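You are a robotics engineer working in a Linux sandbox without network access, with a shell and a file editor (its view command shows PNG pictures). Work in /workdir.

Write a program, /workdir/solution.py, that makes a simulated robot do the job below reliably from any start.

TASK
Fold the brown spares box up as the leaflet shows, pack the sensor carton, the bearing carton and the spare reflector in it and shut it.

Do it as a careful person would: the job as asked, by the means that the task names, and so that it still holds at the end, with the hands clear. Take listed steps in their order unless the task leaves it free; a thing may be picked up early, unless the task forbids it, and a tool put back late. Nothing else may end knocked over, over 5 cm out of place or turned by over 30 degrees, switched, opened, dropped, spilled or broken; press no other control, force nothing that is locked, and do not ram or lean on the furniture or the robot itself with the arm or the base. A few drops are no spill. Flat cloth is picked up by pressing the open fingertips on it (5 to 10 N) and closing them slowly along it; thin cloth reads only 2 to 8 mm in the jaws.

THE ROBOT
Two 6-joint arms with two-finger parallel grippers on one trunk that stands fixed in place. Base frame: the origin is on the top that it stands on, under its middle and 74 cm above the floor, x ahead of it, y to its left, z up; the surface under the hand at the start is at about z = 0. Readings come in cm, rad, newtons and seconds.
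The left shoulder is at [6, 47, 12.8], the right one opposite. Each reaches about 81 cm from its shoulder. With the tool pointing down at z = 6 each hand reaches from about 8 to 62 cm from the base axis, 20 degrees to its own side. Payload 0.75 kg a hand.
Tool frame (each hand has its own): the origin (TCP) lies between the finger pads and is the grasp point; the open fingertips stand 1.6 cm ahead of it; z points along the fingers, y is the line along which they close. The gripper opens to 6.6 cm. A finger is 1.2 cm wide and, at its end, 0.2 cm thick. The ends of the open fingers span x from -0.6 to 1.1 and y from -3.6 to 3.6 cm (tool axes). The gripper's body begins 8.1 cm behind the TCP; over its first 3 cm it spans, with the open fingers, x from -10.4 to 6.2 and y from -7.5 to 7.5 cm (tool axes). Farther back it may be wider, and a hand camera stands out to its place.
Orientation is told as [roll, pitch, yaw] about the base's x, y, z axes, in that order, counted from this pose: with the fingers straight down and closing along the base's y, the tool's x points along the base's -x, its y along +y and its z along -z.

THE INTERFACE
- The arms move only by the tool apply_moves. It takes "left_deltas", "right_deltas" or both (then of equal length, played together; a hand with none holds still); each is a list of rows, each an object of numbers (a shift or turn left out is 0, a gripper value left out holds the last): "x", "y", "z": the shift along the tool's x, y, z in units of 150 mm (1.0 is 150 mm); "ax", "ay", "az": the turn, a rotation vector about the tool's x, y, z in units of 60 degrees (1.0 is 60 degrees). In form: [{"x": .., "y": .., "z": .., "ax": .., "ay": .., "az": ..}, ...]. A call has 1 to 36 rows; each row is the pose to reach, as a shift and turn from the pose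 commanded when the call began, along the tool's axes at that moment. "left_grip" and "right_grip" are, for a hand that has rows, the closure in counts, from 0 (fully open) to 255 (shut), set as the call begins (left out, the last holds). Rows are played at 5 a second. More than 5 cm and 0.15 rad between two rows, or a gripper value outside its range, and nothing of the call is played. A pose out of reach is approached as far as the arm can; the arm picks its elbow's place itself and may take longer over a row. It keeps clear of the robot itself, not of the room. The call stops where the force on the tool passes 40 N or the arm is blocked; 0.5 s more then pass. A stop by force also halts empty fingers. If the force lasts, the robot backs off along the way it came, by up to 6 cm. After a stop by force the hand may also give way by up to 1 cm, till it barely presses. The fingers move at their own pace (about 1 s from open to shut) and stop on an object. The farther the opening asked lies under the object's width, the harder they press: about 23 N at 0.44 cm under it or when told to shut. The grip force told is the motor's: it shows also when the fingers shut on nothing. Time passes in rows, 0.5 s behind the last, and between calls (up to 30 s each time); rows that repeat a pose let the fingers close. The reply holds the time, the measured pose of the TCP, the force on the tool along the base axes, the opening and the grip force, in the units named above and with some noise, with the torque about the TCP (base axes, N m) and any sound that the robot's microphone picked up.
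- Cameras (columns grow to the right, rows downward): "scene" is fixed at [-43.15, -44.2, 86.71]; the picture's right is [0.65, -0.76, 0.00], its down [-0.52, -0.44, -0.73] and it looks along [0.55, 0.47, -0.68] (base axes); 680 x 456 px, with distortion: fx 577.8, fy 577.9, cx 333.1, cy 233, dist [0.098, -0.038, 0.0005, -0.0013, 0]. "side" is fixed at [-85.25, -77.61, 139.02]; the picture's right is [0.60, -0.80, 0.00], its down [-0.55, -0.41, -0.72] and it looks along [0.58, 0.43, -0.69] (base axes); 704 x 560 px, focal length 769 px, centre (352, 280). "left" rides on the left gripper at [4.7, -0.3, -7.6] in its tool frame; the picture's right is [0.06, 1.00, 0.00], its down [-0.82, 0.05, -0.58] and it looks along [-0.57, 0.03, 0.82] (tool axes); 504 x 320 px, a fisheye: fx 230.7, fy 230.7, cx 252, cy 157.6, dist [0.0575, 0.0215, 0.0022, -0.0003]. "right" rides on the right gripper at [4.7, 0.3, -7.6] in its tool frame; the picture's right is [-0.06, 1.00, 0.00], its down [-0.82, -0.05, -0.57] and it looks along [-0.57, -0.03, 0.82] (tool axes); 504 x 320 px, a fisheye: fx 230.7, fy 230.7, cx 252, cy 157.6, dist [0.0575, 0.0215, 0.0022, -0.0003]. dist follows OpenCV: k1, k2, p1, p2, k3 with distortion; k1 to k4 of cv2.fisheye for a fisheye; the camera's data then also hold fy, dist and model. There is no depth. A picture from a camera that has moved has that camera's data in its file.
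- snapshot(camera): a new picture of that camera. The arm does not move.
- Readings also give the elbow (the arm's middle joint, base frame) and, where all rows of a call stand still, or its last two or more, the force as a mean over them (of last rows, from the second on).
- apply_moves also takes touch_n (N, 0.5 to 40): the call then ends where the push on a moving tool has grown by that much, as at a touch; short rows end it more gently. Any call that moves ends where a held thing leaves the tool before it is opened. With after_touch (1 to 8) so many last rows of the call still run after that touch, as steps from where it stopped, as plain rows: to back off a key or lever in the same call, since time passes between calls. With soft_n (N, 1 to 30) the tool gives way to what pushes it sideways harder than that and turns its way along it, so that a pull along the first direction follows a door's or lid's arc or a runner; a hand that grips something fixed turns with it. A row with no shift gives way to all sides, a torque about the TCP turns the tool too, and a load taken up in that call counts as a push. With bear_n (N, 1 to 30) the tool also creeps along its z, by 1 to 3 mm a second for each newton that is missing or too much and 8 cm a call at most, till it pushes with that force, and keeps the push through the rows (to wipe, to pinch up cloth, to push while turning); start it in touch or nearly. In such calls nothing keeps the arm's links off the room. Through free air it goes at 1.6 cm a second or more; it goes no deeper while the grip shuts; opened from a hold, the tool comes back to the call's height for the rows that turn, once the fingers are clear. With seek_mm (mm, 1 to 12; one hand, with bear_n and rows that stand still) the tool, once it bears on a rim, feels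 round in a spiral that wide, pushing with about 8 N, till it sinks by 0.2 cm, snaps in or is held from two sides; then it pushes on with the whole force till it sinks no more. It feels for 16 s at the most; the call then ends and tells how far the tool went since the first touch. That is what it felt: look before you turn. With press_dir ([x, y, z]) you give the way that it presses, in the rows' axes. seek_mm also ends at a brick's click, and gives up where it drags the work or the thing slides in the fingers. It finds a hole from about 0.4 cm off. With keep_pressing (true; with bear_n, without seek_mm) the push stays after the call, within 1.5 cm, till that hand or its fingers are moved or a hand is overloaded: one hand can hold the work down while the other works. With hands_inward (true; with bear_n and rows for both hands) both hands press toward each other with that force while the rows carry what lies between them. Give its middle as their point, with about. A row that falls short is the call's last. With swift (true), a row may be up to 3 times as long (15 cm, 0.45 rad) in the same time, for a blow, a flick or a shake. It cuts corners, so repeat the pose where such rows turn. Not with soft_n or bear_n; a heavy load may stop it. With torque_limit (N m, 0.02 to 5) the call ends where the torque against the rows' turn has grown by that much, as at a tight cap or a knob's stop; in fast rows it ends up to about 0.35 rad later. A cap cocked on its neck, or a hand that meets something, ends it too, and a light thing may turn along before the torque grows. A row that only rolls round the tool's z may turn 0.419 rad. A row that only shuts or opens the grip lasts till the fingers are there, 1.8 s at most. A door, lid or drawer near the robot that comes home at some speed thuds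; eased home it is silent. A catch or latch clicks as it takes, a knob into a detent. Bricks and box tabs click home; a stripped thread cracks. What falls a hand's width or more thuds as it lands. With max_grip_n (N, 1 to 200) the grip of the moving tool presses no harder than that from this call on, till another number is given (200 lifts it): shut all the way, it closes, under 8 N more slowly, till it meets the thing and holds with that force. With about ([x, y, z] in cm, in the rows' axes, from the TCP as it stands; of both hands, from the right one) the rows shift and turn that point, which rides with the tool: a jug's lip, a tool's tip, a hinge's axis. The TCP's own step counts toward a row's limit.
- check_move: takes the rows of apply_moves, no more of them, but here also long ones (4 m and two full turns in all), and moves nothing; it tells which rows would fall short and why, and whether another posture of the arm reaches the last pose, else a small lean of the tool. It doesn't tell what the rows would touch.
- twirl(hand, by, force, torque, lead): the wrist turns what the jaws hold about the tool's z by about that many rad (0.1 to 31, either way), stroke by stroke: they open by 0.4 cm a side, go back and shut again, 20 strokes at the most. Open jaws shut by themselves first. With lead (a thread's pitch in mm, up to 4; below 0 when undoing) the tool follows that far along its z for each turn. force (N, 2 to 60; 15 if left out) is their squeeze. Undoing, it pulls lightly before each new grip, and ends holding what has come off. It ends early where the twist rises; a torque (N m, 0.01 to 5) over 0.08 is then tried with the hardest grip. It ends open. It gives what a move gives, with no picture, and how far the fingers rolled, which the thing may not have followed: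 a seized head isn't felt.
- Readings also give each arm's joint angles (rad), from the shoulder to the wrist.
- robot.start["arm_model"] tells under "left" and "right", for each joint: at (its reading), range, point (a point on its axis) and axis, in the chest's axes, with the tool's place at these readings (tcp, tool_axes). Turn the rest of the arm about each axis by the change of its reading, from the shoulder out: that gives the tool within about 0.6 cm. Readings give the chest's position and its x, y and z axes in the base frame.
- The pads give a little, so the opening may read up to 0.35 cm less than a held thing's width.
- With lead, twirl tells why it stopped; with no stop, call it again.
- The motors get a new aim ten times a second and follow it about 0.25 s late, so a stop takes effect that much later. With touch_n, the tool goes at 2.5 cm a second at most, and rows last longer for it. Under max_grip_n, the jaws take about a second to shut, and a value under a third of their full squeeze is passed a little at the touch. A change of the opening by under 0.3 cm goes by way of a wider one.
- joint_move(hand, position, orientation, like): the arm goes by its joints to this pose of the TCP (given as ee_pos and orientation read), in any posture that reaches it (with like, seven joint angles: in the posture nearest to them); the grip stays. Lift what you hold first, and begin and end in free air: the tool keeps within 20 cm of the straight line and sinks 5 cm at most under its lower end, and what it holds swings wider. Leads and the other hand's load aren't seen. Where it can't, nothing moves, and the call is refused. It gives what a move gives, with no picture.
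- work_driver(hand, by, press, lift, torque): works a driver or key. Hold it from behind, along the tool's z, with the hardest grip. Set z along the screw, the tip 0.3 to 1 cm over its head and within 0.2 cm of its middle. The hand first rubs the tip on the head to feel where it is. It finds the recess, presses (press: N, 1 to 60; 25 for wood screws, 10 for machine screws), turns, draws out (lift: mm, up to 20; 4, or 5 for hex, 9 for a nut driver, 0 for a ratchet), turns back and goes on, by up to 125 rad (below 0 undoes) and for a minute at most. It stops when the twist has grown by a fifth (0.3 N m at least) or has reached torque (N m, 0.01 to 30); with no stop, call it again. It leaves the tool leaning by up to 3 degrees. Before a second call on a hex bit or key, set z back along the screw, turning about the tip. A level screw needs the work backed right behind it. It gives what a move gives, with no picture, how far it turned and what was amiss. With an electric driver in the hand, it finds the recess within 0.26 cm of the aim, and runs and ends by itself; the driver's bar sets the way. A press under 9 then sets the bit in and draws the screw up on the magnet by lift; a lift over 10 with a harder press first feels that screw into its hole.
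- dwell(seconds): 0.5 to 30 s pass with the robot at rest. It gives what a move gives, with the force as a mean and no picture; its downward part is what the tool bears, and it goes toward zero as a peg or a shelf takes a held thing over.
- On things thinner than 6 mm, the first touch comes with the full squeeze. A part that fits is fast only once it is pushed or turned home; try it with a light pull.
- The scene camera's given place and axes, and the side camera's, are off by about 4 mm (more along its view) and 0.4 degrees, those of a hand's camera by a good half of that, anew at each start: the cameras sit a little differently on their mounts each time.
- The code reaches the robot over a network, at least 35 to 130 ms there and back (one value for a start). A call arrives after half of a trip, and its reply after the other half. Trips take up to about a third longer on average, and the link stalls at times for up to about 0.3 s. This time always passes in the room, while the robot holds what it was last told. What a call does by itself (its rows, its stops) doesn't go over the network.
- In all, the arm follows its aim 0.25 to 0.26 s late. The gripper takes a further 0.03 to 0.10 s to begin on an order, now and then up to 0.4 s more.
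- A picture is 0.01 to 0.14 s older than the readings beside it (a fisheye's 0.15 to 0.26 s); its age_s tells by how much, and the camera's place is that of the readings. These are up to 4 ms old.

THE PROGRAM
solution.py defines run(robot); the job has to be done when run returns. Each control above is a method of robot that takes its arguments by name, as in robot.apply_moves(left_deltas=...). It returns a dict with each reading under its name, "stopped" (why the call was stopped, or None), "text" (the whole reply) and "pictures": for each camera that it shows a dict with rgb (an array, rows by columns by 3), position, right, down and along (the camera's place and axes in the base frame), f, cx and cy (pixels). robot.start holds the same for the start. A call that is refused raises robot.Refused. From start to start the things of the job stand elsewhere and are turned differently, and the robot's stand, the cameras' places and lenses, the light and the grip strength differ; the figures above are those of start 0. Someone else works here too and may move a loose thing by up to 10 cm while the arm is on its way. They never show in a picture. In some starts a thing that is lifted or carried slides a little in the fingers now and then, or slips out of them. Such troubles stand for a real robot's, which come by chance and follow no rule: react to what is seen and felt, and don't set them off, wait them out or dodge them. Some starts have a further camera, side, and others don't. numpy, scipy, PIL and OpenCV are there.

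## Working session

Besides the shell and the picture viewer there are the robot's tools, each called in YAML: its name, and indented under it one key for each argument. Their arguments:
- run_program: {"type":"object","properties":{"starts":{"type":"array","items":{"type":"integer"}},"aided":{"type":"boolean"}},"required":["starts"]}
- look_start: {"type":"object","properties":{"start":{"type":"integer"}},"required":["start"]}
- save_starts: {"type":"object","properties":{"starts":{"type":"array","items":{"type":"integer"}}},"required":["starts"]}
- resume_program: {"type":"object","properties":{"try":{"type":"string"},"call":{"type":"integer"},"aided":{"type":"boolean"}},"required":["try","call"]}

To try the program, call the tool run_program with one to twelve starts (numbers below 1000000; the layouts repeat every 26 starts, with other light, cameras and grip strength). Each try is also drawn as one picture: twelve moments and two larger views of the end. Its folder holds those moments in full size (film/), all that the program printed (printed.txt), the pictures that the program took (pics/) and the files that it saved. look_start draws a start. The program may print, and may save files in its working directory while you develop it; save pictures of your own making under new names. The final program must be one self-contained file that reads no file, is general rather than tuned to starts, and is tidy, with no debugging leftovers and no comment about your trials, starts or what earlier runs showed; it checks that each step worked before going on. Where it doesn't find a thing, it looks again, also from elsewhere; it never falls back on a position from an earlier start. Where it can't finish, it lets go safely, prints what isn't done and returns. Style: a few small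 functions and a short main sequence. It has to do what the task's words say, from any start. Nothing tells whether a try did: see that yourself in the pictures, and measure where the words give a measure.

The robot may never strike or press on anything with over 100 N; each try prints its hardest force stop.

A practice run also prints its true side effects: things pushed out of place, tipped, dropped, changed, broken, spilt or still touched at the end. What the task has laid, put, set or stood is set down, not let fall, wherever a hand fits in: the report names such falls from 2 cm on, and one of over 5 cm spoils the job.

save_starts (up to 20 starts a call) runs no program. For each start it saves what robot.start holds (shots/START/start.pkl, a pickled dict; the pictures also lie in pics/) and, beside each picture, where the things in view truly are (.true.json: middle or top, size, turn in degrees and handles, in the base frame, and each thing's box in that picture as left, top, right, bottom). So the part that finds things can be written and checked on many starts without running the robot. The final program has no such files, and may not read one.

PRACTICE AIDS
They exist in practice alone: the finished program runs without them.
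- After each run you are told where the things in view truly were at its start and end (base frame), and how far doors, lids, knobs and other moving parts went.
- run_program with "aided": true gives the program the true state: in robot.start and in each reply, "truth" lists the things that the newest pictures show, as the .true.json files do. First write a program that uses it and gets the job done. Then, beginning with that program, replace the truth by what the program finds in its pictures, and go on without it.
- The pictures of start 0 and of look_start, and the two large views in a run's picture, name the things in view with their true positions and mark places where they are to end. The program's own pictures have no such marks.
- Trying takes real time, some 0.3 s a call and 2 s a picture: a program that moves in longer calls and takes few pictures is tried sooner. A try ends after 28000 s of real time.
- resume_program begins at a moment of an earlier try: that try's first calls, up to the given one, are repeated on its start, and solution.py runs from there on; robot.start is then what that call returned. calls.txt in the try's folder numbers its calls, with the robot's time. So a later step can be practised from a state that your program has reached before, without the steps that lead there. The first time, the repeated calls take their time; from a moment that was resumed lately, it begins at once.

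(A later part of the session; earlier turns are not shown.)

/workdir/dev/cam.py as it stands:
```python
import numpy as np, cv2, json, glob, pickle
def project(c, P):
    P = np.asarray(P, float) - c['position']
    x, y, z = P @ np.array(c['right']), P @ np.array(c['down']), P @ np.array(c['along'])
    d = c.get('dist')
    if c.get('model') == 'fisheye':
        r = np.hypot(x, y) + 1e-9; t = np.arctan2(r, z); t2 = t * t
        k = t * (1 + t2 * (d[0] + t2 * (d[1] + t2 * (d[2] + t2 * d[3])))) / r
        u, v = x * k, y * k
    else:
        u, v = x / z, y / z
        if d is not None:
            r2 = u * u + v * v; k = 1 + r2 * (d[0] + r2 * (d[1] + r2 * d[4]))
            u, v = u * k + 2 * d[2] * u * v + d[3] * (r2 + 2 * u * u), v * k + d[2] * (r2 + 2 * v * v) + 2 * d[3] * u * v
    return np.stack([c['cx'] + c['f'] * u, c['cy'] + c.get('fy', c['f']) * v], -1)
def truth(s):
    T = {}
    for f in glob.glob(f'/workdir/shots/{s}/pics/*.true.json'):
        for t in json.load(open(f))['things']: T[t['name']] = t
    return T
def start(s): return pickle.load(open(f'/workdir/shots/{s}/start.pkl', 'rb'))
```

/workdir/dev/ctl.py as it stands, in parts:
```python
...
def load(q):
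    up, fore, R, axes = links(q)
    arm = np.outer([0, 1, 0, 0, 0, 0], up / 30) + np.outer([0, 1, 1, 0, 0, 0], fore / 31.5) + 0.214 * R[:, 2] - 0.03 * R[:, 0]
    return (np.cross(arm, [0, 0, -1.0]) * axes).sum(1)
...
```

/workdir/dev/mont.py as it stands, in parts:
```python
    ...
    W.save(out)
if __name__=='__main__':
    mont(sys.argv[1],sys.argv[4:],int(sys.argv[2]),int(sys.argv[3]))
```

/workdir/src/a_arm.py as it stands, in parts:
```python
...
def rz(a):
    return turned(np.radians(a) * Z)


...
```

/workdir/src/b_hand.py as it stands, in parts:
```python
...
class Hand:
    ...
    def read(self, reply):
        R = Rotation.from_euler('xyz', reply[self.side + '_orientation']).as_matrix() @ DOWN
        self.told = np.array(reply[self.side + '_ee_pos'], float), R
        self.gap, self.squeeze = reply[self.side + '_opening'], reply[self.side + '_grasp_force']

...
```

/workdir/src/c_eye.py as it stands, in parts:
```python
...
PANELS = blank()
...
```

run_program:
  starts: [0,6,3,11]
  aided: true

```text
start 0: the program ran to its end; ended at 785 s after 361 calls; force stops 0; side effects: none; picture: runs/054_start0/film.png
truly, at the start (base frame, cm): brown spares box middle [19.5, -9.6, 0.2], turned -175.0 degrees; sensor carton middle [10.7, 32.7, 1.5], turned -14.0 degrees; brown spares box inside top [19.5, -9.7, 0.3], turned -175.0 degrees; bearing carton middle [8.3, 25.0, 1.4], turned -14.0 degrees; spare reflector middle [5.9, 17.4, 1.3], turned -21.0 degrees; orange wiper middle [35.2, 45.7, 1.9], its own corners [[25.3, 43.6, 2.6], [26.5, 51.3, 0.1], [45.1, 55.6, 0.1], [32.3, 41.2, 1.0]], 28% lying open; brown spares box lid flap middle [22.2, -39.7, 0.2], turned to 0.0 degrees (shut 90.0, open 0.0); brown spares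 box left lid wing middle [31.4, -29.5, 0.2], turned to 0.0 degrees (shut 90.0, open 0.0); blue t-shirt middle [57.2, 47.6, 4.6], its own corners (two of the hem, then the upper outer ends) [[47.3, 51.9, 0.2], [50.5, 50.0, 0.1], [47.5, 43.6, 3.1], [47.5, 45.1, 0.4]], the middle of its top edge [63.0, 45.4, 7.9], 13% lying open; brown spares box lid middle [21.3, -30.1, 0.2], turned to 0.0 degrees (shut 90.0, open 0.0); brown spares box left back ear middle [31.4, -19.0, 0.2], turned to 0.0 degrees (shut 90.0, open 0.0); brown spares box right lid wing middle [11.4, -31.3, 0.2], turned to 0.0 degrees (shut 90.0, open 0.0); brown spares box back wall middle [20.4, -20.1, 0.2], turned to -0.0 degrees (shut 90.0, open 0.0); spares tray middle [8.3, 25.0, 0.7], turned -17.0 degrees; brown spares box left side middle [30.5, -8.6, 0.2], turned to 0.0 degrees (shut 90.0, open 0.0); leaflet middle [48.7, -5.2, 13.3], turned -106.0 degrees
truly, at the end (base frame, cm): brown spares box middle [19.0, -14.6, 0.2], turned 179.0 degrees; sensor carton middle [10.7, 32.7, 1.5], turned -14.0 degrees; brown spares box inside top [19.0, -14.7, 0.3], turned 179.0 degrees; bearing carton middle [8.3, 25.0, 1.4], turned -14.0 degrees; spare reflector middle [5.9, 17.4, 1.3], turned -21.0 degrees; orange wiper middle [35.2, 45.7, 1.9], its own corners [[25.3, 43.6, 2.6], [26.5, 51.3, 0.1], [45.1, 55.6, 0.1], [32.3, 41.2, 1.0]], 28% lying open; brown spares box left lid wing middle [28.6, -35.7, 0.2], turned to 0.1 degrees (shut 90.0, open 0.0); brown spares box lid middle [18.6, -35.2, 0.2], turned to 0.0 degrees (shut 90.0, open 0.0); brown spares box lid flap middle [18.4, -44.8, 0.2], turned to 0.0 degrees (shut 90.0, open 0.0); brown spares box left back ear middle [25.4, -22.6, 3.1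], turned to 87.7 degrees (shut 90.0, open 0.0); brown spares box back wall middle [18.8, -25.1, 0.2], turned to -0.0 degrees (shut 90.0, open 0.0); blue t-shirt middle [57.2, 47.6, 4.6], its own corners (two of the hem, then the upper outer ends) [[47.3, 51.9, 0.2], [50.5, 50.0, 0.1], [47.5, 43.6, 3.1], [47.5, 45.1, 0.4]], the middle of its top edge [63.0, 45.4, 7.9], 13% lying open; brown spares box right lid wing middle [8.6, -35.3, 0.2], turned to 0.2 degrees (shut 90.0, open 0.0); brown spares box right back ear middle [12.3, -22.4, 3.1], turned to 87.2 degrees (shut 90.0, open 0.0); brown spares box left side middle [28.2, -14.7, 2.5], turned to 77.6 degrees (shut 90.0, open 0.0); brown spares box right side middle [9.8, -14.4, 2.5], turned to 77.5 degrees (shut 90.0, open 0.0)
truly, parts that move: brown spares box lid flap turns from 90 (shut) to 0 (open) degrees: 0 at the start, 0 to 0 on the way, 0 at the end; brown spares box left lid wing turns from 90 (shut) to 0 (open) degrees: 0 at the start, 0 to 0.1 on the way, 0.1 at the end; brown spares box lid turns from 90 (shut) to 0 (open) degrees: 0 at the start, -0.1 to 0.1 on the way, 0 at the end; brown spares box left back ear turns from 90 (shut) to 0 (open) degrees: 0 at the start, -0.3 to 148.2 on the way, 87.7 at the end; brown spares box right lid wing turns from 90 (shut) to 0 (open) degrees: 0 at the start, 0 to 0.2 on the way, 0.2 at the end; brown spares box back wall turns from 90 (shut) to 0 (open) degrees: -0 at the start, -0.8 to 0.2 on the way, -0 at the end; brown spares box left side turns from 90 (shut) to 0 (open) degrees: 0 at the start, 0 to 131.3 on the way, 77.6 at the end; brown spares box right back ear turns from 90 (shut) to 0 (open) degrees: 0 at the start, -0.6 to 149.8 on the way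, 87.2 at the end
Not done: the ears

start 6: the program ran to its end; ended at 783 s after 333 calls; force stops 0; side effects: none; picture: runs/054_start6/film.png
truly, at the start (base frame, cm): brown spares box middle [11.3, -23.0, 0.2], turned -144.0 degrees; sensor carton middle [18.3, 10.1, 1.5], turned 109.0 degrees; brown spares box inside top [11.4, -23.2, 0.3], turned -144.0 degrees; bearing carton middle [26.0, 12.3, 1.4], turned 109.0 degrees; spare reflector middle [33.7, 14.5, 1.3], turned 102.0 degrees; spares tray middle [26.0, 12.3, 0.7], turned 106.0 degrees; brown spares box left front ear middle [13.8, -7.8, 0.2], turned to -0.0 degrees (shut 90.0, open 0.0); leaflet middle [50.0, -22.7, 13.3], turned -80.0 degrees; brown spares box left side middle [20.2, -16.5, 0.2], turned to 0.0 degrees (shut 90.0, open 0.0); brown spares box left lid wing middle [31.8, -33.9, 0.2], turned to 0.0 degrees (shut 90.0, open 0.0); brown spares box left back ear middle [26.4, -24.9, 0.2], turned to 0.0 degrees (shut 90.0, open 0.0); brown spares box lid middle [23.5, -39.6, 0.2], turned to 0.0 degrees (shut 90.0, open 0.0); brown spares box lid flap middle [29.2, -47.3, 0.2], turned to 0.0 degrees (shut 90.0, open 0.0); brown spares box back wall middle [17.6, -31.5, 0.2], turned to -0.0 degrees (shut 90.0, open 0.0); brown spares box front wall middle [5.0, -14.5, 0.2], turned to -0.0 degrees (shut 90.0, open 0.0); brown spares box wall top middle [3.4, -12.3, 0.2], turned to -0.0 degrees (shut 90.0, open 0.0)
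truly, at the end (base frame, cm): brown spares box middle [21.9, -20.0, 1.2], turned -179.0 degrees; sensor carton middle [18.2, 10.3, 1.5], turned 108.0 degrees; brown spares box inside top [21.9, -20.1, 1.4], turned -179.0 degrees; bearing carton middle [26.0, 12.5, 1.4], turned 108.0 degrees; spare reflector middle [33.7, 14.6, 1.3], turned 101.0 degrees; brown spares box left back ear middle [28.6, -27.3, 5.2], turned to 87.6 degrees (shut 90.0, open 0.0); orange wiper middle [35.2, 35.7, 1.9], its own corners [[25.3, 33.6, 2.6], [26.5, 41.3, 0.1], [45.1, 45.6, 0.1], [32.3, 31.3, 1.0]], 28% lying open; brown spares box left lid wing middle [32.5, -40.5, 1.0], turned to 0.3 degrees (shut 90.0, open 0.0); brown spares box lid middle [22.4, -40.5, 1.0], turned to 3.3 degrees (shut 90.0, open 0.0); brown spares box back wall middle [22.2, -30.5, 2.0], turned to -15.6 degrees (shut 90.0, open 0.0); brown spares box right back ear middle [15.5, -27.7, 5.2], turned to 86.4 degrees (shut 90.0, open 0.0); brown spares box lid flap middle [22.6, -50.0, 0.3], turned to 1.4 degrees (shut 90.0, open 0.0); brown spares box right lid wing middle [12.4, -41.0, 0.9], turned to -1.4 degrees (shut 90.0, open 0.0); brown spares box left side middle [31.1, -19.5, 3.6], turned to 77.4 degrees (shut 90.0, open 0.0); leaflet middle [50.0, -22.7, 13.3], turned -80.0 degrees; blue t-shirt middle [57.1, 37.6, 4.6], its own corners (two of the hem, then the upper outer ends) [[47.3, 41.9, 0.2], [50.5, 40.1, 0.1], [47.4, 33.6, 3.1], [47.5, 35.1, 0.4]], the middle of its top edge [63.0, 35.5, 7.9], 13% lying open
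truly, parts that move: brown spares box left front ear turns from 90 (shut) to 0 (open) degrees: -0 at the start, -1.2 to 149.1 on the way, 86.9 at the end; brown spares box left side turns from 90 (shut) to 0 (open) degrees: 0 at the start, 0 to 131.5 on the way, 77.4 at the end; brown spares box left lid wing turns from 90 (shut) to 0 (open) degrees: 0 at the start, 0 to 0.3 on the way, 0.3 at the end; brown spares box left back ear turns from 90 (shut) to 0 (open) degrees: 0 at the start, -0.3 to 148.9 on the way, 87.6 at the end; brown spares box lid turns from 90 (shut) to 0 (open) degrees: 0 at the start, -0.2 to 3.3 on the way, 3.3 at the end; brown spares box lid flap turns from 90 (shut) to 0 (open) degrees: 0 at the start, 0 to 1.4 on the way, 1.4 at the end; brown spares box back wall turns from 90 (shut) to 0 (open) degrees: -0 at the start, -61.7 to 0.6 on the way, -15.6 at the end; brown spares box front wall turns from 90 (shut) to 0 (open) degrees: -0 at the start, -2.3 to 40.3 on the way, 19.6 at the end
Not done: the front wall

start 3: the program ran to its end; ended at 1034 s after 492 calls; force stops 0; side effects: spares box right side is still touched; picture: runs/054_start3/film.png
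truly, at the start (base frame, cm): brown spares box middle [12.8, -22.0, 0.2], turned 171.0 degrees; sensor carton middle [13.1, 16.1, 1.5], turned 176.0 degrees; brown spares box inside top [12.8, -22.1, 0.3], turned 171.0 degrees; bearing carton middle [14.1, 24.0, 1.4], turned 176.0 degrees; spare reflector middle [15.1, 31.9, 1.3], turned 169.0 degrees; brown spares box left front ear middle [25.4, -13.0, 0.2], turned to -0.0 degrees (shut 90.0, open 0.0); brown spares box inner wall middle [15.2, -6.1, 0.2], turned to 0.0 degrees (shut 90.0, open 0.0); orange wiper middle [35.2, 35.7, 1.9], its own corners [[25.3, 33.6, 2.6], [26.5, 41.3, 0.1], [45.1, 45.6, 0.1], [32.3, 31.2, 1.0]], 28% lying open; brown spares box wall top middle [14.8, -8.8, 0.2], turned to -0.0 degrees (shut 90.0, open 0.0); brown spares box front wall middle [14.4, -11.5, 0.2], turned to -0.0 degrees (shut 90.0, open 0.0); blue t-shirt middle [57.2, 37.6, 4.6], its own corners (two of the hem, then the upper outer ends) [[47.3, 41.9, 0.2], [50.5, 40.0, 0.1], [47.5, 33.6, 3.1], [47.5, 35.1, 0.4]], the middle of its top edge [63.0, 35.4, 7.9], 13% lying open; leaflet middle [48.3, -19.1, 13.3], turned -86.0 degrees; spares tray middle [14.1, 24.0, 0.7], turned 173.0 degrees; brown spares box left side middle [23.8, -23.6, 0.2], turned to 0.0 degrees (shut 90.0, open 0.0); brown spares box right front ear middle [3.5, -9.7, 0.2], turned to -0.0 degrees (shut 90.0, open 0.0); brown spares box right side middle [1.9, -20.3, 0.2], turned to 0.0 degrees (shut 90.0, open 0.0)
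truly, at the end (base frame, cm): brown spares box middle [4.1, -14.5, 0.4], turned 113.0 degrees; sensor carton middle [13.1, 16.1, 1.5], turned 176.0 degrees; brown spares box inside top [4.0, -14.5, 0.6], turned 113.0 degrees; bearing carton middle [14.1, 24.0, 1.4], turned 176.0 degrees; spare reflector middle [15.1, 31.9, 1.3], turned 169.0 degrees; orange wiper middle [35.2, 35.7, 1.9], its own corners [[25.3, 33.6, 2.6], [26.5, 41.3, 0.1], [45.1, 45.6, 0.1], [32.3, 31.2, 1.0]], 28% lying open; blue t-shirt middle [57.2, 37.6, 4.6], its own corners (two of the hem, then the upper outer ends) [[47.3, 41.9, 0.2], [50.5, 40.0, 0.1], [47.5, 33.6, 3.1], [47.5, 35.1, 0.4]], the middle of its top edge [63.0, 35.4, 7.9], 13% lying open; brown spares box left side middle [7.7, -22.9, 3.1], turned to 77.3 degrees (shut 90.0, open 0.0); brown spares box left front ear middle [13.8, -17.1, 3.6], turned to 88.0 degrees (shut 90.0, open 0.0); leaflet middle [48.3, -19.1, 13.3], turned -86.0 degrees; spares tray middle [14.1, 24.0, 0.7], turned 173.0 degrees; brown spares box inner wall middle [16.6, -9.1, 4.9], turned to 14.0 degrees (shut 90.0, open 0.0); brown spares box left back ear middle [-0.7, -23.5, 3.6], turned to 86.9 degrees (shut 90.0, open 0.0); brown spares box wall top middle [16.0, -9.4, 2.3], turned to 44.0 degrees (shut 90.0, open 0.0); brown spares box front wall middle [13.7, -10.4, 1.2], turned to 18.7 degrees (shut 90.0, open 0.0); brown spares box right front ear middle [9.0, -5.5, 3.2], turned to 86.4 degrees (shut 90.0, open 0.0)
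truly, parts that move: brown spares box left front ear turns from 90 (shut) to 0 (open) degrees: -0 at the start, -2.3 to 149.2 on the way, 88 at the end; brown spares box inner wall turns from 90 (shut) to 0 (open) degrees: 0 at the start, 0 to 33.6 on the way, 14 at the end; brown spares box wall top turns from 90 (shut) to 0 (open) degrees: -0 at the start, -0.3 to 90.6 on the way, 44 at the end; brown spares box front wall turns from 90 (shut) to 0 (open) degrees: -0 at the start, -2.7 to 95.9 on the way, 18.7 at the end; brown spares box left side turns from 90 (shut) to 0 (open) degrees: 0 at the start, 0 to 131 on the way, 77.3 at the end; brown spares box right front ear turns from 90 (shut) to 0 (open) degrees: -0 at the start, -2 to 146.9 on the way, 86.4 at the end; brown spares box right side turns from 90 (shut) to 0 (open) degrees: 0 at the start, 0 to 131.1 on the way, 77.5 at the end; brown spares box left lid wing turns from 90 (shut) to 0 (open) degrees: 0 at the start, 0 to 0.2 on the way, 0.2 at the end
Not done: the front wall

start 11: the program ran to its end; ended at 789 s after 336 calls; force stops 0; side effects: none; picture: runs/054_start11/film.png
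truly, at the start (base frame, cm): brown spares box middle [13.7, -15.3, 0.2], turned 174.0 degrees; sensor carton middle [15.1, 12.5, 1.5], turned 113.0 degrees; brown spares box inside top [13.7, -15.4, 0.3], turned 174.0 degrees; bearing carton middle [22.6, 15.2, 1.4], turned 113.0 degrees; spare reflector middle [30.1, 17.9, 1.3], turned 106.0 degrees; leaflet middle [48.0, -24.8, 13.3], turned -106.0 degrees; brown spares box left front ear middle [25.9, -5.8, 0.2], turned to -0.0 degrees (shut 90.0, open 0.0); brown spares box left side middle [24.7, -16.4, 0.2], turned to 0.0 degrees (shut 90.0, open 0.0); spares tray middle [22.6, 15.2, 0.7], turned 110.0 degrees; brown spares box left back ear middle [23.6, -26.9, 0.2], turned to 0.0 degrees (shut 90.0, open 0.0); brown spares box front wall middle [14.9, -4.7, 0.2], turned to -0.0 degrees (shut 90.0, open 0.0); brown spares box wall top middle [15.2, -2.0, 0.2], turned to -0.0 degrees (shut 90.0, open 0.0); brown spares box inner wall middle [15.5, 0.7, 0.2], turned to 0.0 degrees (shut 90.0, open 0.0); orange wiper middle [35.2, 35.7, 1.9], its own corners [[25.3, 33.6, 2.6], [26.5, 41.3, 0.1], [45.1, 45.6, 0.1], [32.3, 31.3, 1.0]], 28% lying open; brown spares box back wall middle [12.6, -25.8, 0.2], turned to -0.0 degrees (shut 90.0, open 0.0); brown spares box left lid wing middle [21.5, -37.1, 0.2], turned to 0.0 degrees (shut 90.0, open 0.0)
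truly, at the end (base frame, cm): brown spares box middle [20.5, -18.9, 1.1], turned 176.0 degrees; sensor carton middle [15.1, 12.5, 1.5], turned 113.0 degrees; brown spares box inside top [20.5, -19.1, 1.3], turned 176.0 degrees; bearing carton middle [22.6, 15.2, 1.4], turned 113.0 degrees; spare reflector middle [30.1, 17.9, 1.3], turned 106.0 degrees; orange wiper middle [35.2, 35.7, 1.9], its own corners [[25.3, 33.6, 2.6], [26.5, 41.3, 0.1], [45.1, 45.6, 0.1], [32.3, 31.3, 1.0]], 28% lying open; brown spares box left back ear middle [26.5, -26.9, 4.9], turned to 87.7 degrees (shut 90.0, open 0.0); brown spares box left lid wing middle [29.1, -40.4, 0.9], turned to 0.2 degrees (shut 90.0, open 0.0); brown spares box lid middle [19.1, -39.4, 0.9], turned to 3.2 degrees (shut 90.0, open 0.0); brown spares box back wall middle [19.8, -29.4, 1.7], turned to -13.8 degrees (shut 90.0, open 0.0); brown spares box right back ear middle [13.5, -26.0, 4.9], turned to 86.8 degrees (shut 90.0, open 0.0); brown spares box lid flap middle [18.5, -48.9, 0.2], turned to 1.4 degrees (shut 90.0, open 0.0); brown spares box left side middle [29.7, -19.3, 3.4], turned to 77.5 degrees (shut 90.0, open 0.0); leaflet middle [48.4, -24.9, 13.3], turned -105.0 degrees; brown spares box right lid wing middle [9.1, -39.0, 0.9], turned to -0.0 degrees (shut 90.0, open 0.0); blue t-shirt middle [57.1, 37.6, 4.6], its own corners (two of the hem, then the upper outer ends) [[47.3, 41.9, 0.2], [50.5, 40.1, 0.1], [47.4, 33.6, 3.1], [47.5, 35.1, 0.4]], the middle of its top edge [63.0, 35.5, 7.9], 13% lying open
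truly, parts that move: brown spares box left front ear turns from 90 (shut) to 0 (open) degrees: -0 at the start, -1.7 to 146.7 on the way, 85.7 at the end; brown spares box left side turns from 90 (shut) to 0 (open) degrees: 0 at the start, 0 to 131.4 on the way, 77.5 at the end; brown spares box left back ear turns from 90 (shut) to 0 (open) degrees: 0 at the start, 0 to 150 on the way, 87.7 at the end; brown spares box front wall turns from 90 (shut) to 0 (open) degrees: -0 at the start, -1.7 to 43.2 on the way, 22 at the end; brown spares box wall top turns from 90 (shut) to 0 (open) degrees: -0 at the start, -0.3 to 0.4 on the way, 0.4 at the end; brown spares box inner wall turns from 90 (shut) to 0 (open) degrees: 0 at the start, 0 to 1 on the way, 0.1 at the end; brown spares box back wall turns from 90 (shut) to 0 (open) degrees: -0 at the start, -62.1 to 0.2 on the way, -13.8 at the end; brown spares box left lid wing turns from 90 (shut) to 0 (open) degrees: 0 at the start, 0 to 0.2 on the way, 0.2 at the end
Not done: the front wall
```

```bash
cd /workdir; for s in 0 6 3 11; do grep -E '^[^ C]' runs/054_start$s/log.txt | awk '/^# 8/{p=1} p||/^!!/' | cut -c1-130 | head -42; echo; done
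```

```text
!! 143 stroke:679 stopped in row 5 (right hand): the held thing left the tool; the commanded pose is now the measured one
# 8 190 fold_ear [('front ear', 1)] 20:19:36
V 194 ok 292 0.99 [ 20.2 -16.7  -0.3] [ 0.1 -0.4 -0.3] FE+=-1/-0
V 209 ok 271 0.99 [ 20.  -16.8  -0.7] [ 0.1 -0.4  0.3] FE+=87/87
# 9 209 fold_ear [('back ear', 1)] 20:20:49
V 213 ok 271 0.98 [ 20.  -16.8  -0.7] [ 0.1 -0.4  0.3] BE+=0/0
V 224 ok 280 1.0 [ 20.  -16.8  -0.8] [ 0.1 -0.4  0.2] BE+=96/88
# 10 224 fold_ear [('back ear', -1)] 20:21:53
V 228 ok 280 0.99 [ 20.  -16.8  -0.7] [ 0.1 -0.4  0.3] BE+=96/88 BE-=-0/0
V 240 ok 279 0.99 [ 20.1 -16.8  -0.4] [ 0.1 -0.4 -0.4] BE+=96/88 BE-=-0/87
!! FAILED 243 the ear was missed ['<module>:74', 'run:1065', 'persist:958', 'fold_ear:772']
V 257 ok 289 0.99 [ 20.  -16.6  -0.6] [ 0.1 -0.4 -0.6] BE+=96/88 BE-=-0/87
!! FAILED 263 the ear was missed ['<module>:74', 'run:1065', 'persist:958', 'fold_ear:772']
V 277 ok 291 0.98 [ 19.9 -16.3  -0.8] [ 0.1 -0.3  0.2] BE+=96/88 BE-=-0/87
!! FAILED 283 the ear was missed ['<module>:74', 'run:1065', 'persist:958', 'fold_ear:772']
V 297 ok 292 0.97 [ 19.7 -16.1  -0.8] [ 0.1 -0.4  0.2] BE+=96/88 BE-=-0/87
!! FAILED 303 the ear was missed ['<module>:74', 'run:1065', 'persist:958', 'fold_ear:772']
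V 317 ok 291 0.97 [ 19.5 -15.8  -0.8] [ 0.1 -0.3  0.2] BE+=96/88 BE-=-0/87
!! FAILED 323 the ear was missed ['<module>:74', 'run:1065', 'persist:958', 'fold_ear:772']
V 337 ok 296 0.97 [ 19.3 -15.4  -1.1] [ 0.1 -0.4 -0.1] BE+=97/88 BE-=-0/87
!! FAILED 343 the ear was missed ['<module>:74', 'run:1065', 'persist:958', 'fold_ear:772']
## GAVE UP

# 8 177 fold_ear [('front ear', 1)] 20:19:30
V 181 ok 273 0.99 [ 19.8 -16.7  -0.1] [-0.6 -0.2 -0.1] FE+=-1/0
V 196 ok 243 1.0 [ 20.  -16.7   0.3] [-0.5 -0.2  0.3] FE+=92/87
# 9 196 fold_ear [('back ear', 1)] 20:20:36
V 200 ok 242 0.99 [ 19.9 -16.7   0.4] [-0.6 -0.2  0.4] BE+=0/0
V 211 ok 246 1.0 [ 20.  -16.7   0.5] [-0.6 -0.2  0.5] BE+=91/88
# 10 211 fold_ear [('back ear', -1)] 20:21:43
V 215 ok 249 1.0 [ 20.  -16.7   0.5] [-0.6 -0.2  0.5] BE-=-0/0
V 227 ok 244 0.99 [ 20.1 -16.6   1. ] [-0.6 -0.2  0. ] BE-=92/87
# 11 227 fold_ear [('front ear', -1)] 20:22:51
V 231 ok 240 1.0 [ 20.1 -16.6   1. ] [-0.6 -0.2 -0. ] FE-=-1/0
V 246 ok 256 1.0 [ 20.7 -16.6   3.2] [-0.6 -0.2  0.2] FE-=91/88
# 12 246 crease_front [] 20:24:07
V 252 ok 279 1.0 [ 20.6 -16.1   3.8] [-0.6 -0.1 -0.2] FW=1/0
V 263 ok 209 0.95 [ 19.9 -17.6  -3.8] [-0.3 -0.3  0.2] S-=70/77 FE-=88/83 BE-=92/87 FW=13/19 BW=0/-16 t=0/5
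V 274 ok 185 0.92 [ 20.6 -17.6  -0.3] [-0.2 -0.3  1.7] S+=73/78 S-=64/77 BE-=92/87 FW=13/20 BW=0/-22 t=0/7
V 285 ok 203 0.93 [ 20.7 -18.2   0.2] [-0.1 -0.3  1.2] S-=63/77 BE+=93/88 BE-=92/86 FW=14/21 BW=0/-21 t=0/7
V 296 ok 195 0.93 [ 20.4 -19.6  -4.4] [-0.2 -0.3  0.6] S-=64/77 BE+=93/88 BE-=93/86 FW=13/20 BW=0/-20 t=0/6
V 307 ok 206 0.94 [ 21.4 -19.6   0.2] [-0.  -0.3  2.2] S-=61/77 BE+=93/88 BE-=93/86 FW=12/20 BW=0/-24 t=0/8
V 318 ok 223 0.94 [ 21.7 -20.    0.8] [-0.1 -0.2  1.8] S-=62/77 BE+=93/88 BE-=93/86 FW=13/20 BW=0/-21 t=0/7
## GAVE UP

# 8 173 fold_ear [('front ear', 1)] 20:19:21
V 177 ok 220 0.99 [ 21.3 -16.8   1.6] [ 0.4 -0.2  0.6] FE+=-1/-0
V 192 ok 194 0.98 [ 21.2 -16.8   1.6] [ 0.4 -0.1  0.6] FE+=92/87
# 9 192 fold_ear [('back ear', 1)] 20:20:21
V 196 ok 196 0.98 [ 21.2 -16.8   1.6] [ 0.4 -0.1  0.6] BE+=0/0
V 207 ok 203 0.99 [ 21.1 -16.9   1. ] [ 0.4 -0.2  0. ] BE+=96/88
# 10 207 fold_ear [('back ear', -1)] 20:21:24
V 211 ok 205 0.99 [ 21.  -16.9   1.1] [ 0.3 -0.2  0.1] BE+=96/88 BE-=0/0
V 223 ok 201 0.99 [ 21.  -16.9   0.9] [ 0.4 -0.2 -0.1] BE+=96/88 BE-=88/87
# 11 223 fold_ear [('front ear', -1)] 20:22:29
V 227 ok 204 0.99 [ 21.  -16.9   0.9] [ 0.4 -0.2 -0.1] FE-=-1/-0 BE+=96/88
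V 242 ok 205 0.99 [ 22.  -17.    4.8] [ 0.4 -0.1  0.8] FE-=88/87 BE+=96/88
# 12 242 crease_front [] 20:23:45
V 248 ok 223 1.0 [ 21.9 -16.6   5.4] [ 0.4 -0.2  0.4] BE+=96/88 FW=0/0
V 259 ok 233 1.0 [ 22.9 -15.5  12.4] [ 0.4 -0.2  0.4] BE+=96/88 FW=21/23 BW=0/-4
# 13 259 carry [(18, -13, 0)] 20:24:34
V 268 ok 216 0.99 [ 18.  -12.7  -0.2] [ 0.3 -0.1  0.8] BE+=96/88
# 14 268 roll_front [] 20:24:47
V 273 ok 291 0.98 [ 18.  -12.7  -0.1] [ 0.3 -0.1  0.9] BE+=95/88 FW=22/23
V 315 LOST 186 0.74 [ 18.  -12.7  -0.1] [0.2 4.  0.9] S+=89/78 S-=89/78 FW=90/48 WT=80/48 IW=100/16
V 319 LOST 186 0.74 [ 18.  -12.7  -0.1] [0.2 4.  0.9] S+=89/78 S-=89/78 FW=90/48 WT=80/48 IW=100/16
V 323 ok 273 0.94 [ 18.1 -16.8  -0.6] [ 0.3 -0.1  0.4] FW=49/48 WT=80/48 IW=100/16
V 327 ok 291 0.92 [ 18.2 -16.9  -0.8] [ 0.4 -0.2  0.2] FW=46/48 WT=79/48 IW=99/16
!! FAILED 337 a pose is out of reach ['persist:958', 'roll_front:829', 'go:175', 'move:491']
V 351 ok 254 0.97 [ 18.1 -15.9  -1.1] [ 0.5 -0.   0.9] FW=42/43 WT=79/37 IW=100/12 BW=0/-6
!! 374 roll_front:847 stopped in row 7 (left hand): the held thing left the tool; the commanded pose is now the measured one
V 385 LOST 142 0.54 [ 18.1 -15.9  -1.1] [14.  -1.4 65.9] S+=89/77 S-=89/78 FW=90/19 WT=80/44 IW=100/14 BW=0/-8
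V 389 LOST 133 0.51 [ 18.1 -15.9  -1.1] [14.  -1.4 65.9] S+=89/77 S-=89/78 FW=90/19 WT=80/44 IW=100/14 BW=0/-8
V 393 LOST 152 0.58 [ 18.1 -15.9  -1.1] [14.  -1.4 65.9] S+=89/77 S-=89/78 FW=90/19 WT=80/44 IW=100/14 BW=0/-8
V 397 LOST 158 0.59 [ 18.1 -15.9  -1.1] [14.  -1.4 65.9] S+=89/77 S-=89/78 FW=90/19 WT=80/44 IW=100/14 BW=0/-8
!! FAILED 397 the box was not recognised ['run:1065', 'persist:958', 'roll_front:811', 'look:548']
V 411 LOST 135 0.53 [ 18.1 -15.9  -1.1] [14.  -1.4 65.9] S+=89/77 S-=89/78 FW=90/19 WT=80/44 IW=100/14 BW=0/-8
V 415 LOST 137 0.57 [ 18.1 -15.9  -1.1] [14.  -1.4 65.9] S+=89/77 S-=89/78 FW=90/19 WT=80/44 IW=100/14 BW=0/-8
V 419 LOST 125 0.43 [ 18.1 -15.9  -1.1] [14.  -1.4 65.9] S+=89/77 S-=89/78 FW=90/19 WT=80/44 IW=100/14 BW=0/-8
V 423 LOST 159 0.6 [ 18.1 -15.9  -1.1] [14.  -1.4 65.9] S+=89/77 S-=89/78 FW=90/19 WT=80/44 IW=100/14 BW=0/-8
!! FAILED 423 the box was not recognised ['run:1065', 'persist:958', 'roll_front:811', 'look:548']
V 437 LOST 133 0.52 [ 18.1 -15.9  -1.1] [14.  -1.4 65.9] S+=89/77 S-=89/78 FW=90/19 WT=80/44 IW=100/14 BW=0/-8
V 441 LOST 124 0.47 [ 18.1 -15.9  -1.1] [14.  -1.4 65.9] S+=89/77 S-=89/78 FW=90/19 WT=80/44 IW=100/14 BW=0/-8
V 445 LOST 151 0.58 [ 18.1 -15.9  -1.1] [14.  -1.4 65.9] S+=89/77 S-=89/78 FW=90/19 WT=80/44 IW=100/14 BW=0/-8
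V 449 LOST 160 0.58 [ 18.1 -15.9  -1.1] [14.  -1.4 65.9] S+=89/77 S-=89/78 FW=90/19 WT=80/44 IW=100/14 BW=0/-8
!! FAILED 449 the box was not recognised ['run:1065', 'persist:958', 'roll_front:811', 'look:548']
V 463 LOST 141 0.55 [ 18.1 -15.9  -1.1] [14.  -1.4 65.9] S+=89/77 S-=89/78 FW=90/19 WT=80/44 IW=100/14 BW=0/-8

# 8 164 fold_ear [('front ear', 1)] 20:18:57
V 168 ok 259 1.0 [ 19.9 -16.5   0.2] [-0.4 -0.3  0.2] FE+=-1/-0
V 183 ok 221 1.0 [ 19.8 -16.6  -0.2] [-0.4 -0.3 -0.2] FE+=91/87
# 9 183 fold_ear [('back ear', 1)] 20:19:48
V 187 ok 222 0.99 [ 19.8 -16.6  -0.2] [-0.4 -0.3 -0.2] BE+=0/0
V 198 ok 231 0.99 [ 20.1 -16.5   0.7] [-0.4 -0.3 -0.3] BE+=96/88
# 10 198 fold_ear [('back ear', -1)] 20:20:44
V 202 ok 230 0.99 [ 20.1 -16.5   0.8] [-0.4 -0.3 -0.2] BE+=96/88 BE-=8/0
V 214 ok 233 0.99 [ 20.2 -16.5   1.1] [-0.4 -0.3  0.1] BE+=95/88 BE-=32/87
!! FAILED 217 the ear was missed ['<module>:74', 'run:1065', 'persist:958', 'fold_ear:772']
V 231 ok 279 0.99 [ 20.1 -16.1   0.9] [-0.4 -0.4 -0.1] BE+=96/88 BE-=92/87
# 11 231 fold_ear [('front ear', -1)] 20:22:42
V 235 ok 267 1.0 [ 20.  -16.1   0.9] [-0.5 -0.4 -0.1] FE-=-1/-1 BE+=96/88 BE-=92/87
V 249 ok 236 0.99 [ 20.5 -16.4   2.3] [-0.4 -0.4  0.3] FE-=88/88 BE+=96/88 BE-=92/87
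# 12 249 crease_front [] 20:23:56
V 255 ok 276 1.0 [ 20.4 -15.9   2.8] [-0.4 -0.3 -0.2] BE+=97/88 BE-=92/87 FW=0/-0
V 266 ok 222 0.91 [ 19.8 -16.9  -2. ] [-0.3 -0.5 -0. ] BE+=97/88 BE-=92/87 FW=12/19 BW=0/-18 t=0/6
V 277 ok 212 0.85 [ 20.1 -16.8   1.2] [-0.2 -0.4  0.2] S+=72/78 BE+=97/88 BE-=92/87 FW=13/22 BW=0/-22 t=0/7
V 288 ok 221 0.9 [ 20.  -17.4  -0.1] [-0.3 -0.4  0.9] S+=73/78 BE+=97/88 BE-=92/87 FW=14/22 BW=0/-21 t=0/7
V 299 ok 219 0.89 [ 20.2 -17.9  -0.2] [-0.3 -0.5  0.8] S+=73/78 BE+=97/88 BE-=92/87 FW=14/22 BW=0/-21 t=0/7
V 310 ok 224 0.9 [ 20.4 -18.3  -0.6] [-0.2 -0.4  0.4] S+=73/78 BE+=97/88 BE-=92/87 FW=14/22 BW=0/-21 t=0/7
V 321 ok 223 0.89 [ 20.5 -18.6  -0.6] [-0.2 -0.4  0.4] S+=73/78 BE+=97/88 BE-=92/87 FW=14/22 BW=0/-21 t=0/7
## GAVE UP
```

```bash
cd /workdir; ./C 054_start6 252 260; ./C 054_start3 248 256; ./C 054_start3 273 312
```

```text
  253 crease_front:793 r -5.3,7.9,2.6 e-0.1,0.1,0.0 F-1,1,1 w2.98/0
  254 crease_front:794 r -5.3,7.7,2.4 e-0.2,-0.1,-0.2 F-1,-1,2 w0.19/28 FE-=90
  255 crease_front:795 r -5.4,9.6,1.8 e-0.3,-0.0,-0.3 F-0,-5,4 w0.29/28 box 20.5,-16.1,1.0 t=37 BW=-51 FW=37 FE-=84
  256 crease_front:796 r -5.4,9.6,1.8 e-0.3,0.0,-0.3 F-1,-4,5 w0.27/28
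  257 crease_front:797 r -5.3,7.7,2.5 e-0.2,-0.1,-0.1 F1,4,0 w0.21/28 box 20.2,-17.3,-4.0 t=0 BW=-4 FW=19
  258 crease_front:798 r -5.2,7.8,9.7 e-0.0,-0.0,0.1 F0,-0,-2 w3.00/0 t=5 BW=-11
  259 view:536 r -5.2,7.9,14.9 e-0.0,0.1,-0.1 F0,0,-1 w3.00/0
  260 view:536 r -0.2,-3.1,15.0 e-0.2,-0.1,0.0 F1,2,1 w6.59/0
  249 crease_front:793 r -5.2,7.7,2.7 e-0.0,-0.1,0.1 F2,0,1 w2.97/0
  250 crease_front:794 r -5.2,7.7,2.5 e-0.1,-0.1,-0.1 F1,-0,6 w0.18/33 FE-=91
  251 crease_front:795 r -5.3,9.6,1.9 e-0.1,-0.1,-0.3 F-1,-2,5 w0.21/33 box 22.1,-15.8,9.0 t=44 FW=44 FE-=93 S-=81 BW=-6
  252 crease_front:796 r -5.3,9.6,1.8 e-0.1,-0.0,-0.3 F-1,-4,4 w0.18/33
  253 crease_front:797 r -5.1,7.7,2.6 e0.0,-0.1,-0.0 F2,2,-1 w0.18/33 box 22.5,-15.3,12.0 t=1 FW=23 FE-=98 S-=79 BW=-3
  254 crease_front:798 r -5.1,7.8,9.6 e0.1,-0.0,-0.0 F-1,-1,-1 w2.97/0 FE-=87 S-=78
  255 view:536 r -5.0,7.7,15.0 e0.1,-0.1,-0.0 F-1,-0,-1 w2.97/0
  256 view:536 r -0.1,-3.0,15.0 e-0.1,-0.0,0.0 F1,2,0 w6.57/0
  274 roll_front:812 l -0.0,24.3,14.1 e-0.0,0.3,0.1 F1,-2,1 w0.00/25
  275 hold_down:640 r -0.1,-3.7,1.4 e-0.1,0.1,0.0 F0,-0,1 w0.00/22
  276 hold_down:641 r -0.0,-3.7,0.4 e-0.0,0.1,0.0 F-0,0,23 w0.00/22 LID=-0 BW=0
  277 roll_front:819 l 0.2,17.8,2.6 e0.2,0.3,0.0 F1,2,0 w0.00/25
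  278 roll_front:820 l 0.2,9.0,8.9 e0.2,0.1,0.2 F-1,4,0 w0.00/25 IW=6 WT=8 FW=80
  279 roll_front:823 l -0.1,9.4,8.5 e-0.1,-0.0,0.2 F1,-2,0 w2.28/0 FW=86
  280 roll_front:824 l 0.0,5.4,6.3 e0.0,-0.1,0.2 F0,6,8 w2.28/0 FE+=120 IW=10 WT=46 FW=96 FE-=121
  281 roll_front:825 l 0.1,5.3,6.0 e0.1,-0.1,0.3 F1,2,24 w2.16/0 IW=6 WT=60
  282 roll_front:827 r 0.0,-14.9,15.0 e0.0,0.1,-0.0 F0,-0,-1 w0.00/22 WT=62
  283 roll_front:828 r 0.1,-14.9,15.1 e0.1,0.1,0.1 F-1,1,-1 w0.00/22 FE+=124 WT=66 FE-=124
  284 roll_front:829 l -0.1,5.3,5.4 e-0.1,0.0,0.3 F-1,5,23 w2.28/0 IW=16 WT=60 S+=80 S-=79
  285 roll_front:830 l -0.2,5.6,5.7 e-0.2,0.1,-0.3 F1,-3,2 w2.31/0 FE+=120 IW=13 WT=65 FW=92 FE-=120
  286 roll_front:831 l -0.4,7.0,5.8 e-0.4,0.1,-0.1 F-0,-5,6 w5.22/1 box 17.6,-13.3,-1.0 FE+=109 IW=11 WT=67 FW=87 FE-=109
  287 roll_front:834 l -0.2,6.6,4.4 e-0.2,-0.1,0.2 F-1,-4,9 w4.98/2 FE+=115 IW=14 WT=83 FW=89 S+=90 FE-=114 S-=90
  288 roll_front:834 l -0.1,6.5,4.2 e-0.1,-0.1,1.0 F-2,3,17 w3.96/0 box 17.7,-12.6,-1.0 FE+=118 FW=92 S+=92 FE-=117 S-=92
  289 roll_front:834 l -0.2,6.5,4.2 e-0.2,-0.5,1.9 F-1,-1,18 w3.69/16
  290 roll_front:834 l -0.1,6.9,4.4 e-0.1,-0.6,2.6 F-0,-1,19 w2.91/21
  291 roll_front:835 l -0.3,6.8,4.4 e-0.3,-0.9,3.0 F-2,-0,19 w2.82/33 IW=16
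  292 roll_front:837 l -0.3,6.9,4.4 e-0.3,-0.9,3.0 F-3,0,19 w2.76/33 FE+=116 FE-=116
  293 roll_front:837 l -0.3,6.9,4.4 e-0.3,-0.9,3.0 F-3,1,18 w2.73/34
  294 roll_front:837 l -0.3,6.9,4.4 e-0.3,-0.8,3.0 F-3,1,19 w2.67/33 FE+=114 FE-=114
  295 roll_front:837 l -0.3,6.9,4.3 e-0.3,-0.8,3.0 F-3,2,20 w2.61/33 IW=18
  296 roll_front:837 l -0.3,7.0,4.3 e-0.3,-0.8,3.0 F-2,1,19 w2.55/33 FE+=112 FE-=112
  297 roll_front:837 l -0.3,7.0,4.3 e-0.3,-0.8,3.0 F-3,2,19 w2.49/33 IW=20
  298 roll_front:837 l -0.3,7.0,4.3 e-0.3,-0.7,3.0 F-3,2,18 w2.40/33 FE+=110 FE-=110
  299 roll_front:837 l -0.2,7.1,4.3 e-0.2,-0.7,3.0 F-3,4,20 w2.31/33 IW=22
  300 roll_front:837 l -0.2,7.1,4.3 e-0.2,-0.7,3.0 F-2,3,19 w2.22/34 FE+=107 WT=81 FE-=107
  301 roll_front:837 l -0.2,7.1,4.3 e-0.2,-0.6,3.0 F-3,4,20 w2.13/33 IW=26
  302 roll_front:840 l -0.2,7.3,4.3 e-0.2,-0.5,2.9 F-3,6,20 w1.80/33 FE+=102 IW=34 FE-=102
  303 roll_front:841 l 0.1,8.0,7.1 e0.1,0.1,0.1 F-0,-0,-2 w2.49/0 box 17.9,-14.7,-1.0 FE+=88 IW=16 WT=50 FW=62 S+=78 FE-=87 S-=78
  304 roll_front:843 l 0.0,7.8,7.0 e0.0,0.2,0.0 F1,-3,0 w0.00/26 box 17.9,-15.1,-1.0 WT=48 FW=55 BW=-2
  305 roll_front:847 l 0.2,8.0,4.3 e0.2,0.4,-0.8 F-0,-2,2 w0.00/26 box 17.8,-16.7,-1.0 FW=48 LID=2
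  306 roll_front:847 l 0.2,8.6,3.0 e0.2,1.0,-2.1 F1,1,1 w0.00/26
  307 roll_front:847 l 0.1,9.1,1.7 e0.1,1.5,-3.4 F1,0,1 w0.00/26
  308 roll_front:848 l 0.1,8.0,10.1 e0.1,0.0,0.1 F-0,0,-0 w0.00/26
  309 park:194 l 0.1,8.0,20.0 e0.1,0.0,-0.0 F-1,4,-1 w0.00/25
  310 park:194 l 14.1,57.6,22.0 e0.3,-0.1,0.0 F-2,0,-1 w0.00/26
  311 roll_front:810 r 0.0,-11.9,12.0 e0.0,0.1,-0.0 F-0,2,0 w0.00/23
  312 view:536 l 0.0,19.9,16.2 e0.0,-0.1,0.2 F-1,3,-1 w6.54/0
```

View /workdir/runs/054_start6/film.png

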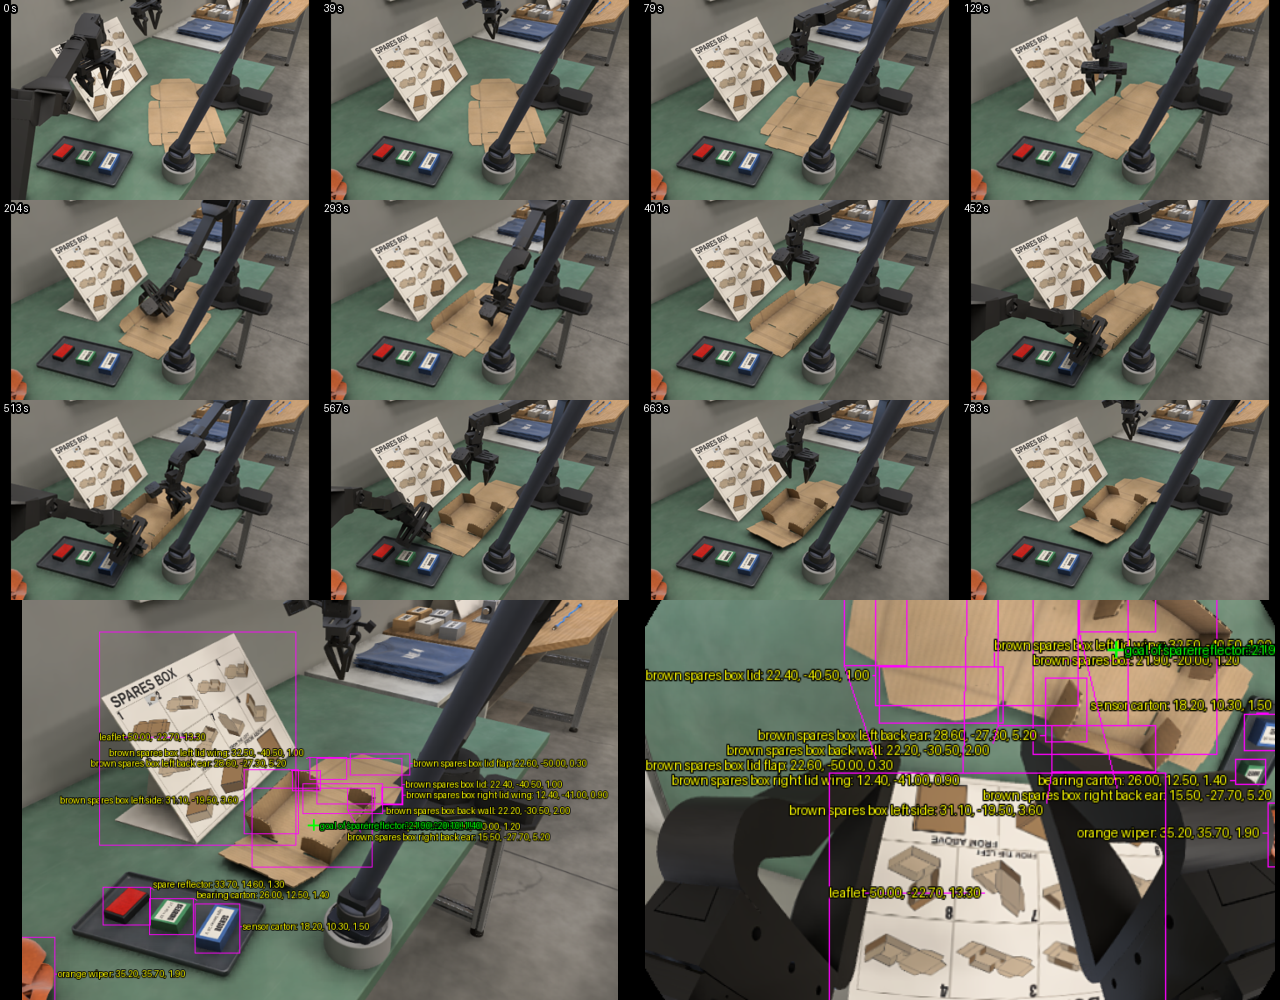

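```bash
cd /workdir; cat dev/v.py | head -50; python3 - <<'E'
import json,glob
for s in range(26):
    T={}
    for f in glob.glob(f'shots/{s}/pics/*.true.json')+glob.glob(f'shots/{s}/*.true.json'):
        d=json.load(open(f)); d=d if isinstance(d,list) else d.get('things',d)
        for t in d: T[t['name']]=t
    if s==0: print(T['leaflet'],T['spares tray'])
    print(s,[ (T[n]['centre'][:2],T[n]['yaw']) for n in ('leaflet','spares tray','brown spares box')])
E
```

```text
import sys, time, pickle, glob, json
for _f in ('a_arm','c_eye'): exec(open(f'/workdir/src/{_f}.py').read())
sys.path.insert(0,'/workdir/dev')
from cam import truth, start
np.set_printoptions(precision=2, suppress=True, linewidth=200)
def prep(c,name,told=None,way=0):
    c=dict(c,name=name); c['kinds']=card_and_bench(c)
    if told: c['told']=told; c['joints']=inverse(name,*told)-PLAY*way
    return c
def draw(b,c,k=1):
    im=c['rgb'][...,::-1].copy(); kind=c['kinds'][1]; im[kind==0]//=2; im=cv2.resize(im,None,fx=k,fy=k); cam=b.camera(c)
    i,P,_,_=silhouette(b.state,cam[0]); j=find_edges(c,cam,b.state,3)[0]
    for n,u in zip(i,project(c,cam,P)): cv2.circle(im,tuple(int(v) for v in np.round((u+.5)*k-.5)),1,(255,0,0) if n in j else (0,0,255),-1)
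    return im
def sheet(ims,cols,out='/workdir/pics/m.png'):
    h,w=max(i.shape[0] for i in ims),max(i.shape[1] for i in ims); W=np.zeros((h*-(-len(ims)//cols),w*cols,3),np.uint8)
    for n,i in enumerate(ims): W[n//cols*h:n//cols*h+i.shape[0],n%cols*w:n%cols*w+i.shape[1]]=i
    cv2.imwrite(out,W)
{'name': 'leaflet', 'centre': [48.7, -5.2, 13.3], 'size': [42.0, 19.3, 26.5], 'yaw': -106.0, 'tilt': 0, 'foot_top_z': [0.0, 26.5], 'box': [-37, 27, 114, 226]} {'name': 'spares tray', 'centre': [8.3, 25.0, 0.7], 'size': [14.0, 26.0, 1.4], 'yaw': -17.0, 'tilt': 0, 'foot_top_z': [0.0, 1.4], 'box': [16, -132, 207, -25]}
0 [([48.7, -5.2], -106.0), ([8.3, 25.0], -17.0), ([19.5, -9.6], -175.0)]
1 [([43.3, -7.2], -98.0), ([5.8, 22.7], -1.0), ([10.5, -16.2], 169.0)]
2 [([47.3, -12.2], -83.0), ([16.7, 21.6], 97.0), ([19.4, -12.6], -166.0)]
3 [([48.3, -19.1], -86.0), ([14.1, 24.0], 173.0), ([12.8, -22.0], 171.0)]
4 [([49.0, -21.3], -89.0), ([34.0, 13.0], 107.0), ([13.9, -18.1], -169.0)]Traceback (most recent call last):
  File "<stdin>", line 8, in <module>
KeyError: 'spares tray'
```

```bash
cd /workdir; cat dev/cam.py | head -40; cat > dev/room.py <<'E'
exec(open('/workdir/dev/v.py').read())
def rect(t):
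    w,h=t['size'][:2]; return np.array([(rz(t['yaw'])@[a*w/2,b*h/2,0])[:2]+t['centre'][:2] for a,b in((1,1),(1,-1),(-1,-1),(-1,1))])
TR=[truth(s) for s in range(26)]
if __name__=='__main__':
    k=8; im=np.full((110*k,80*k,3),255,np.uint8); px=lambda p:np.int32(np.c_[(np.array(p)[:,0]+20)*k,(45-np.array(p)[:,1])*k])
    for g in range(-60,61,10):
        cv2.line(im,*px([[g,-70],[g,50]]).tolist(),(220,)*3); cv2.line(im,*px([[-20,g],[60,g]]).tolist(),(220,)*3)
        cv2.putText(im,str(g),px([[g,-64]])[0].tolist(),0,.4,0); cv2.putText(im,str(g),px([[-20,g]])[0].tolist(),0,.4,0)
    for T in TR:
        for n,c in(('leaflet',(255,0,0)),('spares tray',(0,0,0))):
            if n in T: cv2.polylines(im,[px(rect(T[n]))],True,c)
    cv2.circle(im,px([[0,0]])[0].tolist(),int(4.5*k),(0,0,255),2); cv2.circle(im,px([[6,-47]])[0].tolist(),int(7*k),(0,0,255),2)
    for pl,c in(((20.2,-16.8,0),(0,150,0)),((14,-18,28),(0,150,255))):
        for p in PANELS.values(): cv2.polylines(im,[px(np.array(p[3])@rz(pl[2])[:2,:2].T+pl[:2])],True,c,2)
    cv2.imwrite('/workdir/pics/m.png',im)
E
python3 dev/room.py
```

```text
import numpy as np, cv2, json, glob, pickle
def project(c, P):
    P = np.asarray(P, float) - c['position']
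    x, y, z = P @ np.array(c['right']), P @ np.array(c['down']), P @ np.array(c['along'])
    d = c.get('dist')
    if c.get('model') == 'fisheye':
        r = np.hypot(x, y) + 1e-9; t = np.arctan2(r, z); t2 = t * t
        k = t * (1 + t2 * (d[0] + t2 * (d[1] + t2 * (d[2] + t2 * d[3])))) / r
        u, v = x * k, y * k
    else:
        u, v = x / z, y / z
        if d is not None:
            r2 = u * u + v * v; k = 1 + r2 * (d[0] + r2 * (d[1] + r2 * d[4]))
            u, v = u * k + 2 * d[2] * u * v + d[3] * (r2 + 2 * u * u), v * k + d[2] * (r2 + 2 * v * v) + 2 * d[3] * u * v
    return np.stack([c['cx'] + c['f'] * u, c['cy'] + c.get('fy', c['f']) * v], -1)
def truth(s):
    T = {}
    for f in glob.glob(f'/workdir/shots/{s}/pics/*.true.json'):
        for t in json.load(open(f))['things']: T[t['name']] = t
    return T
def start(s): return pickle.load(open(f'/workdir/shots/{s}/start.pkl', 'rb'))
```

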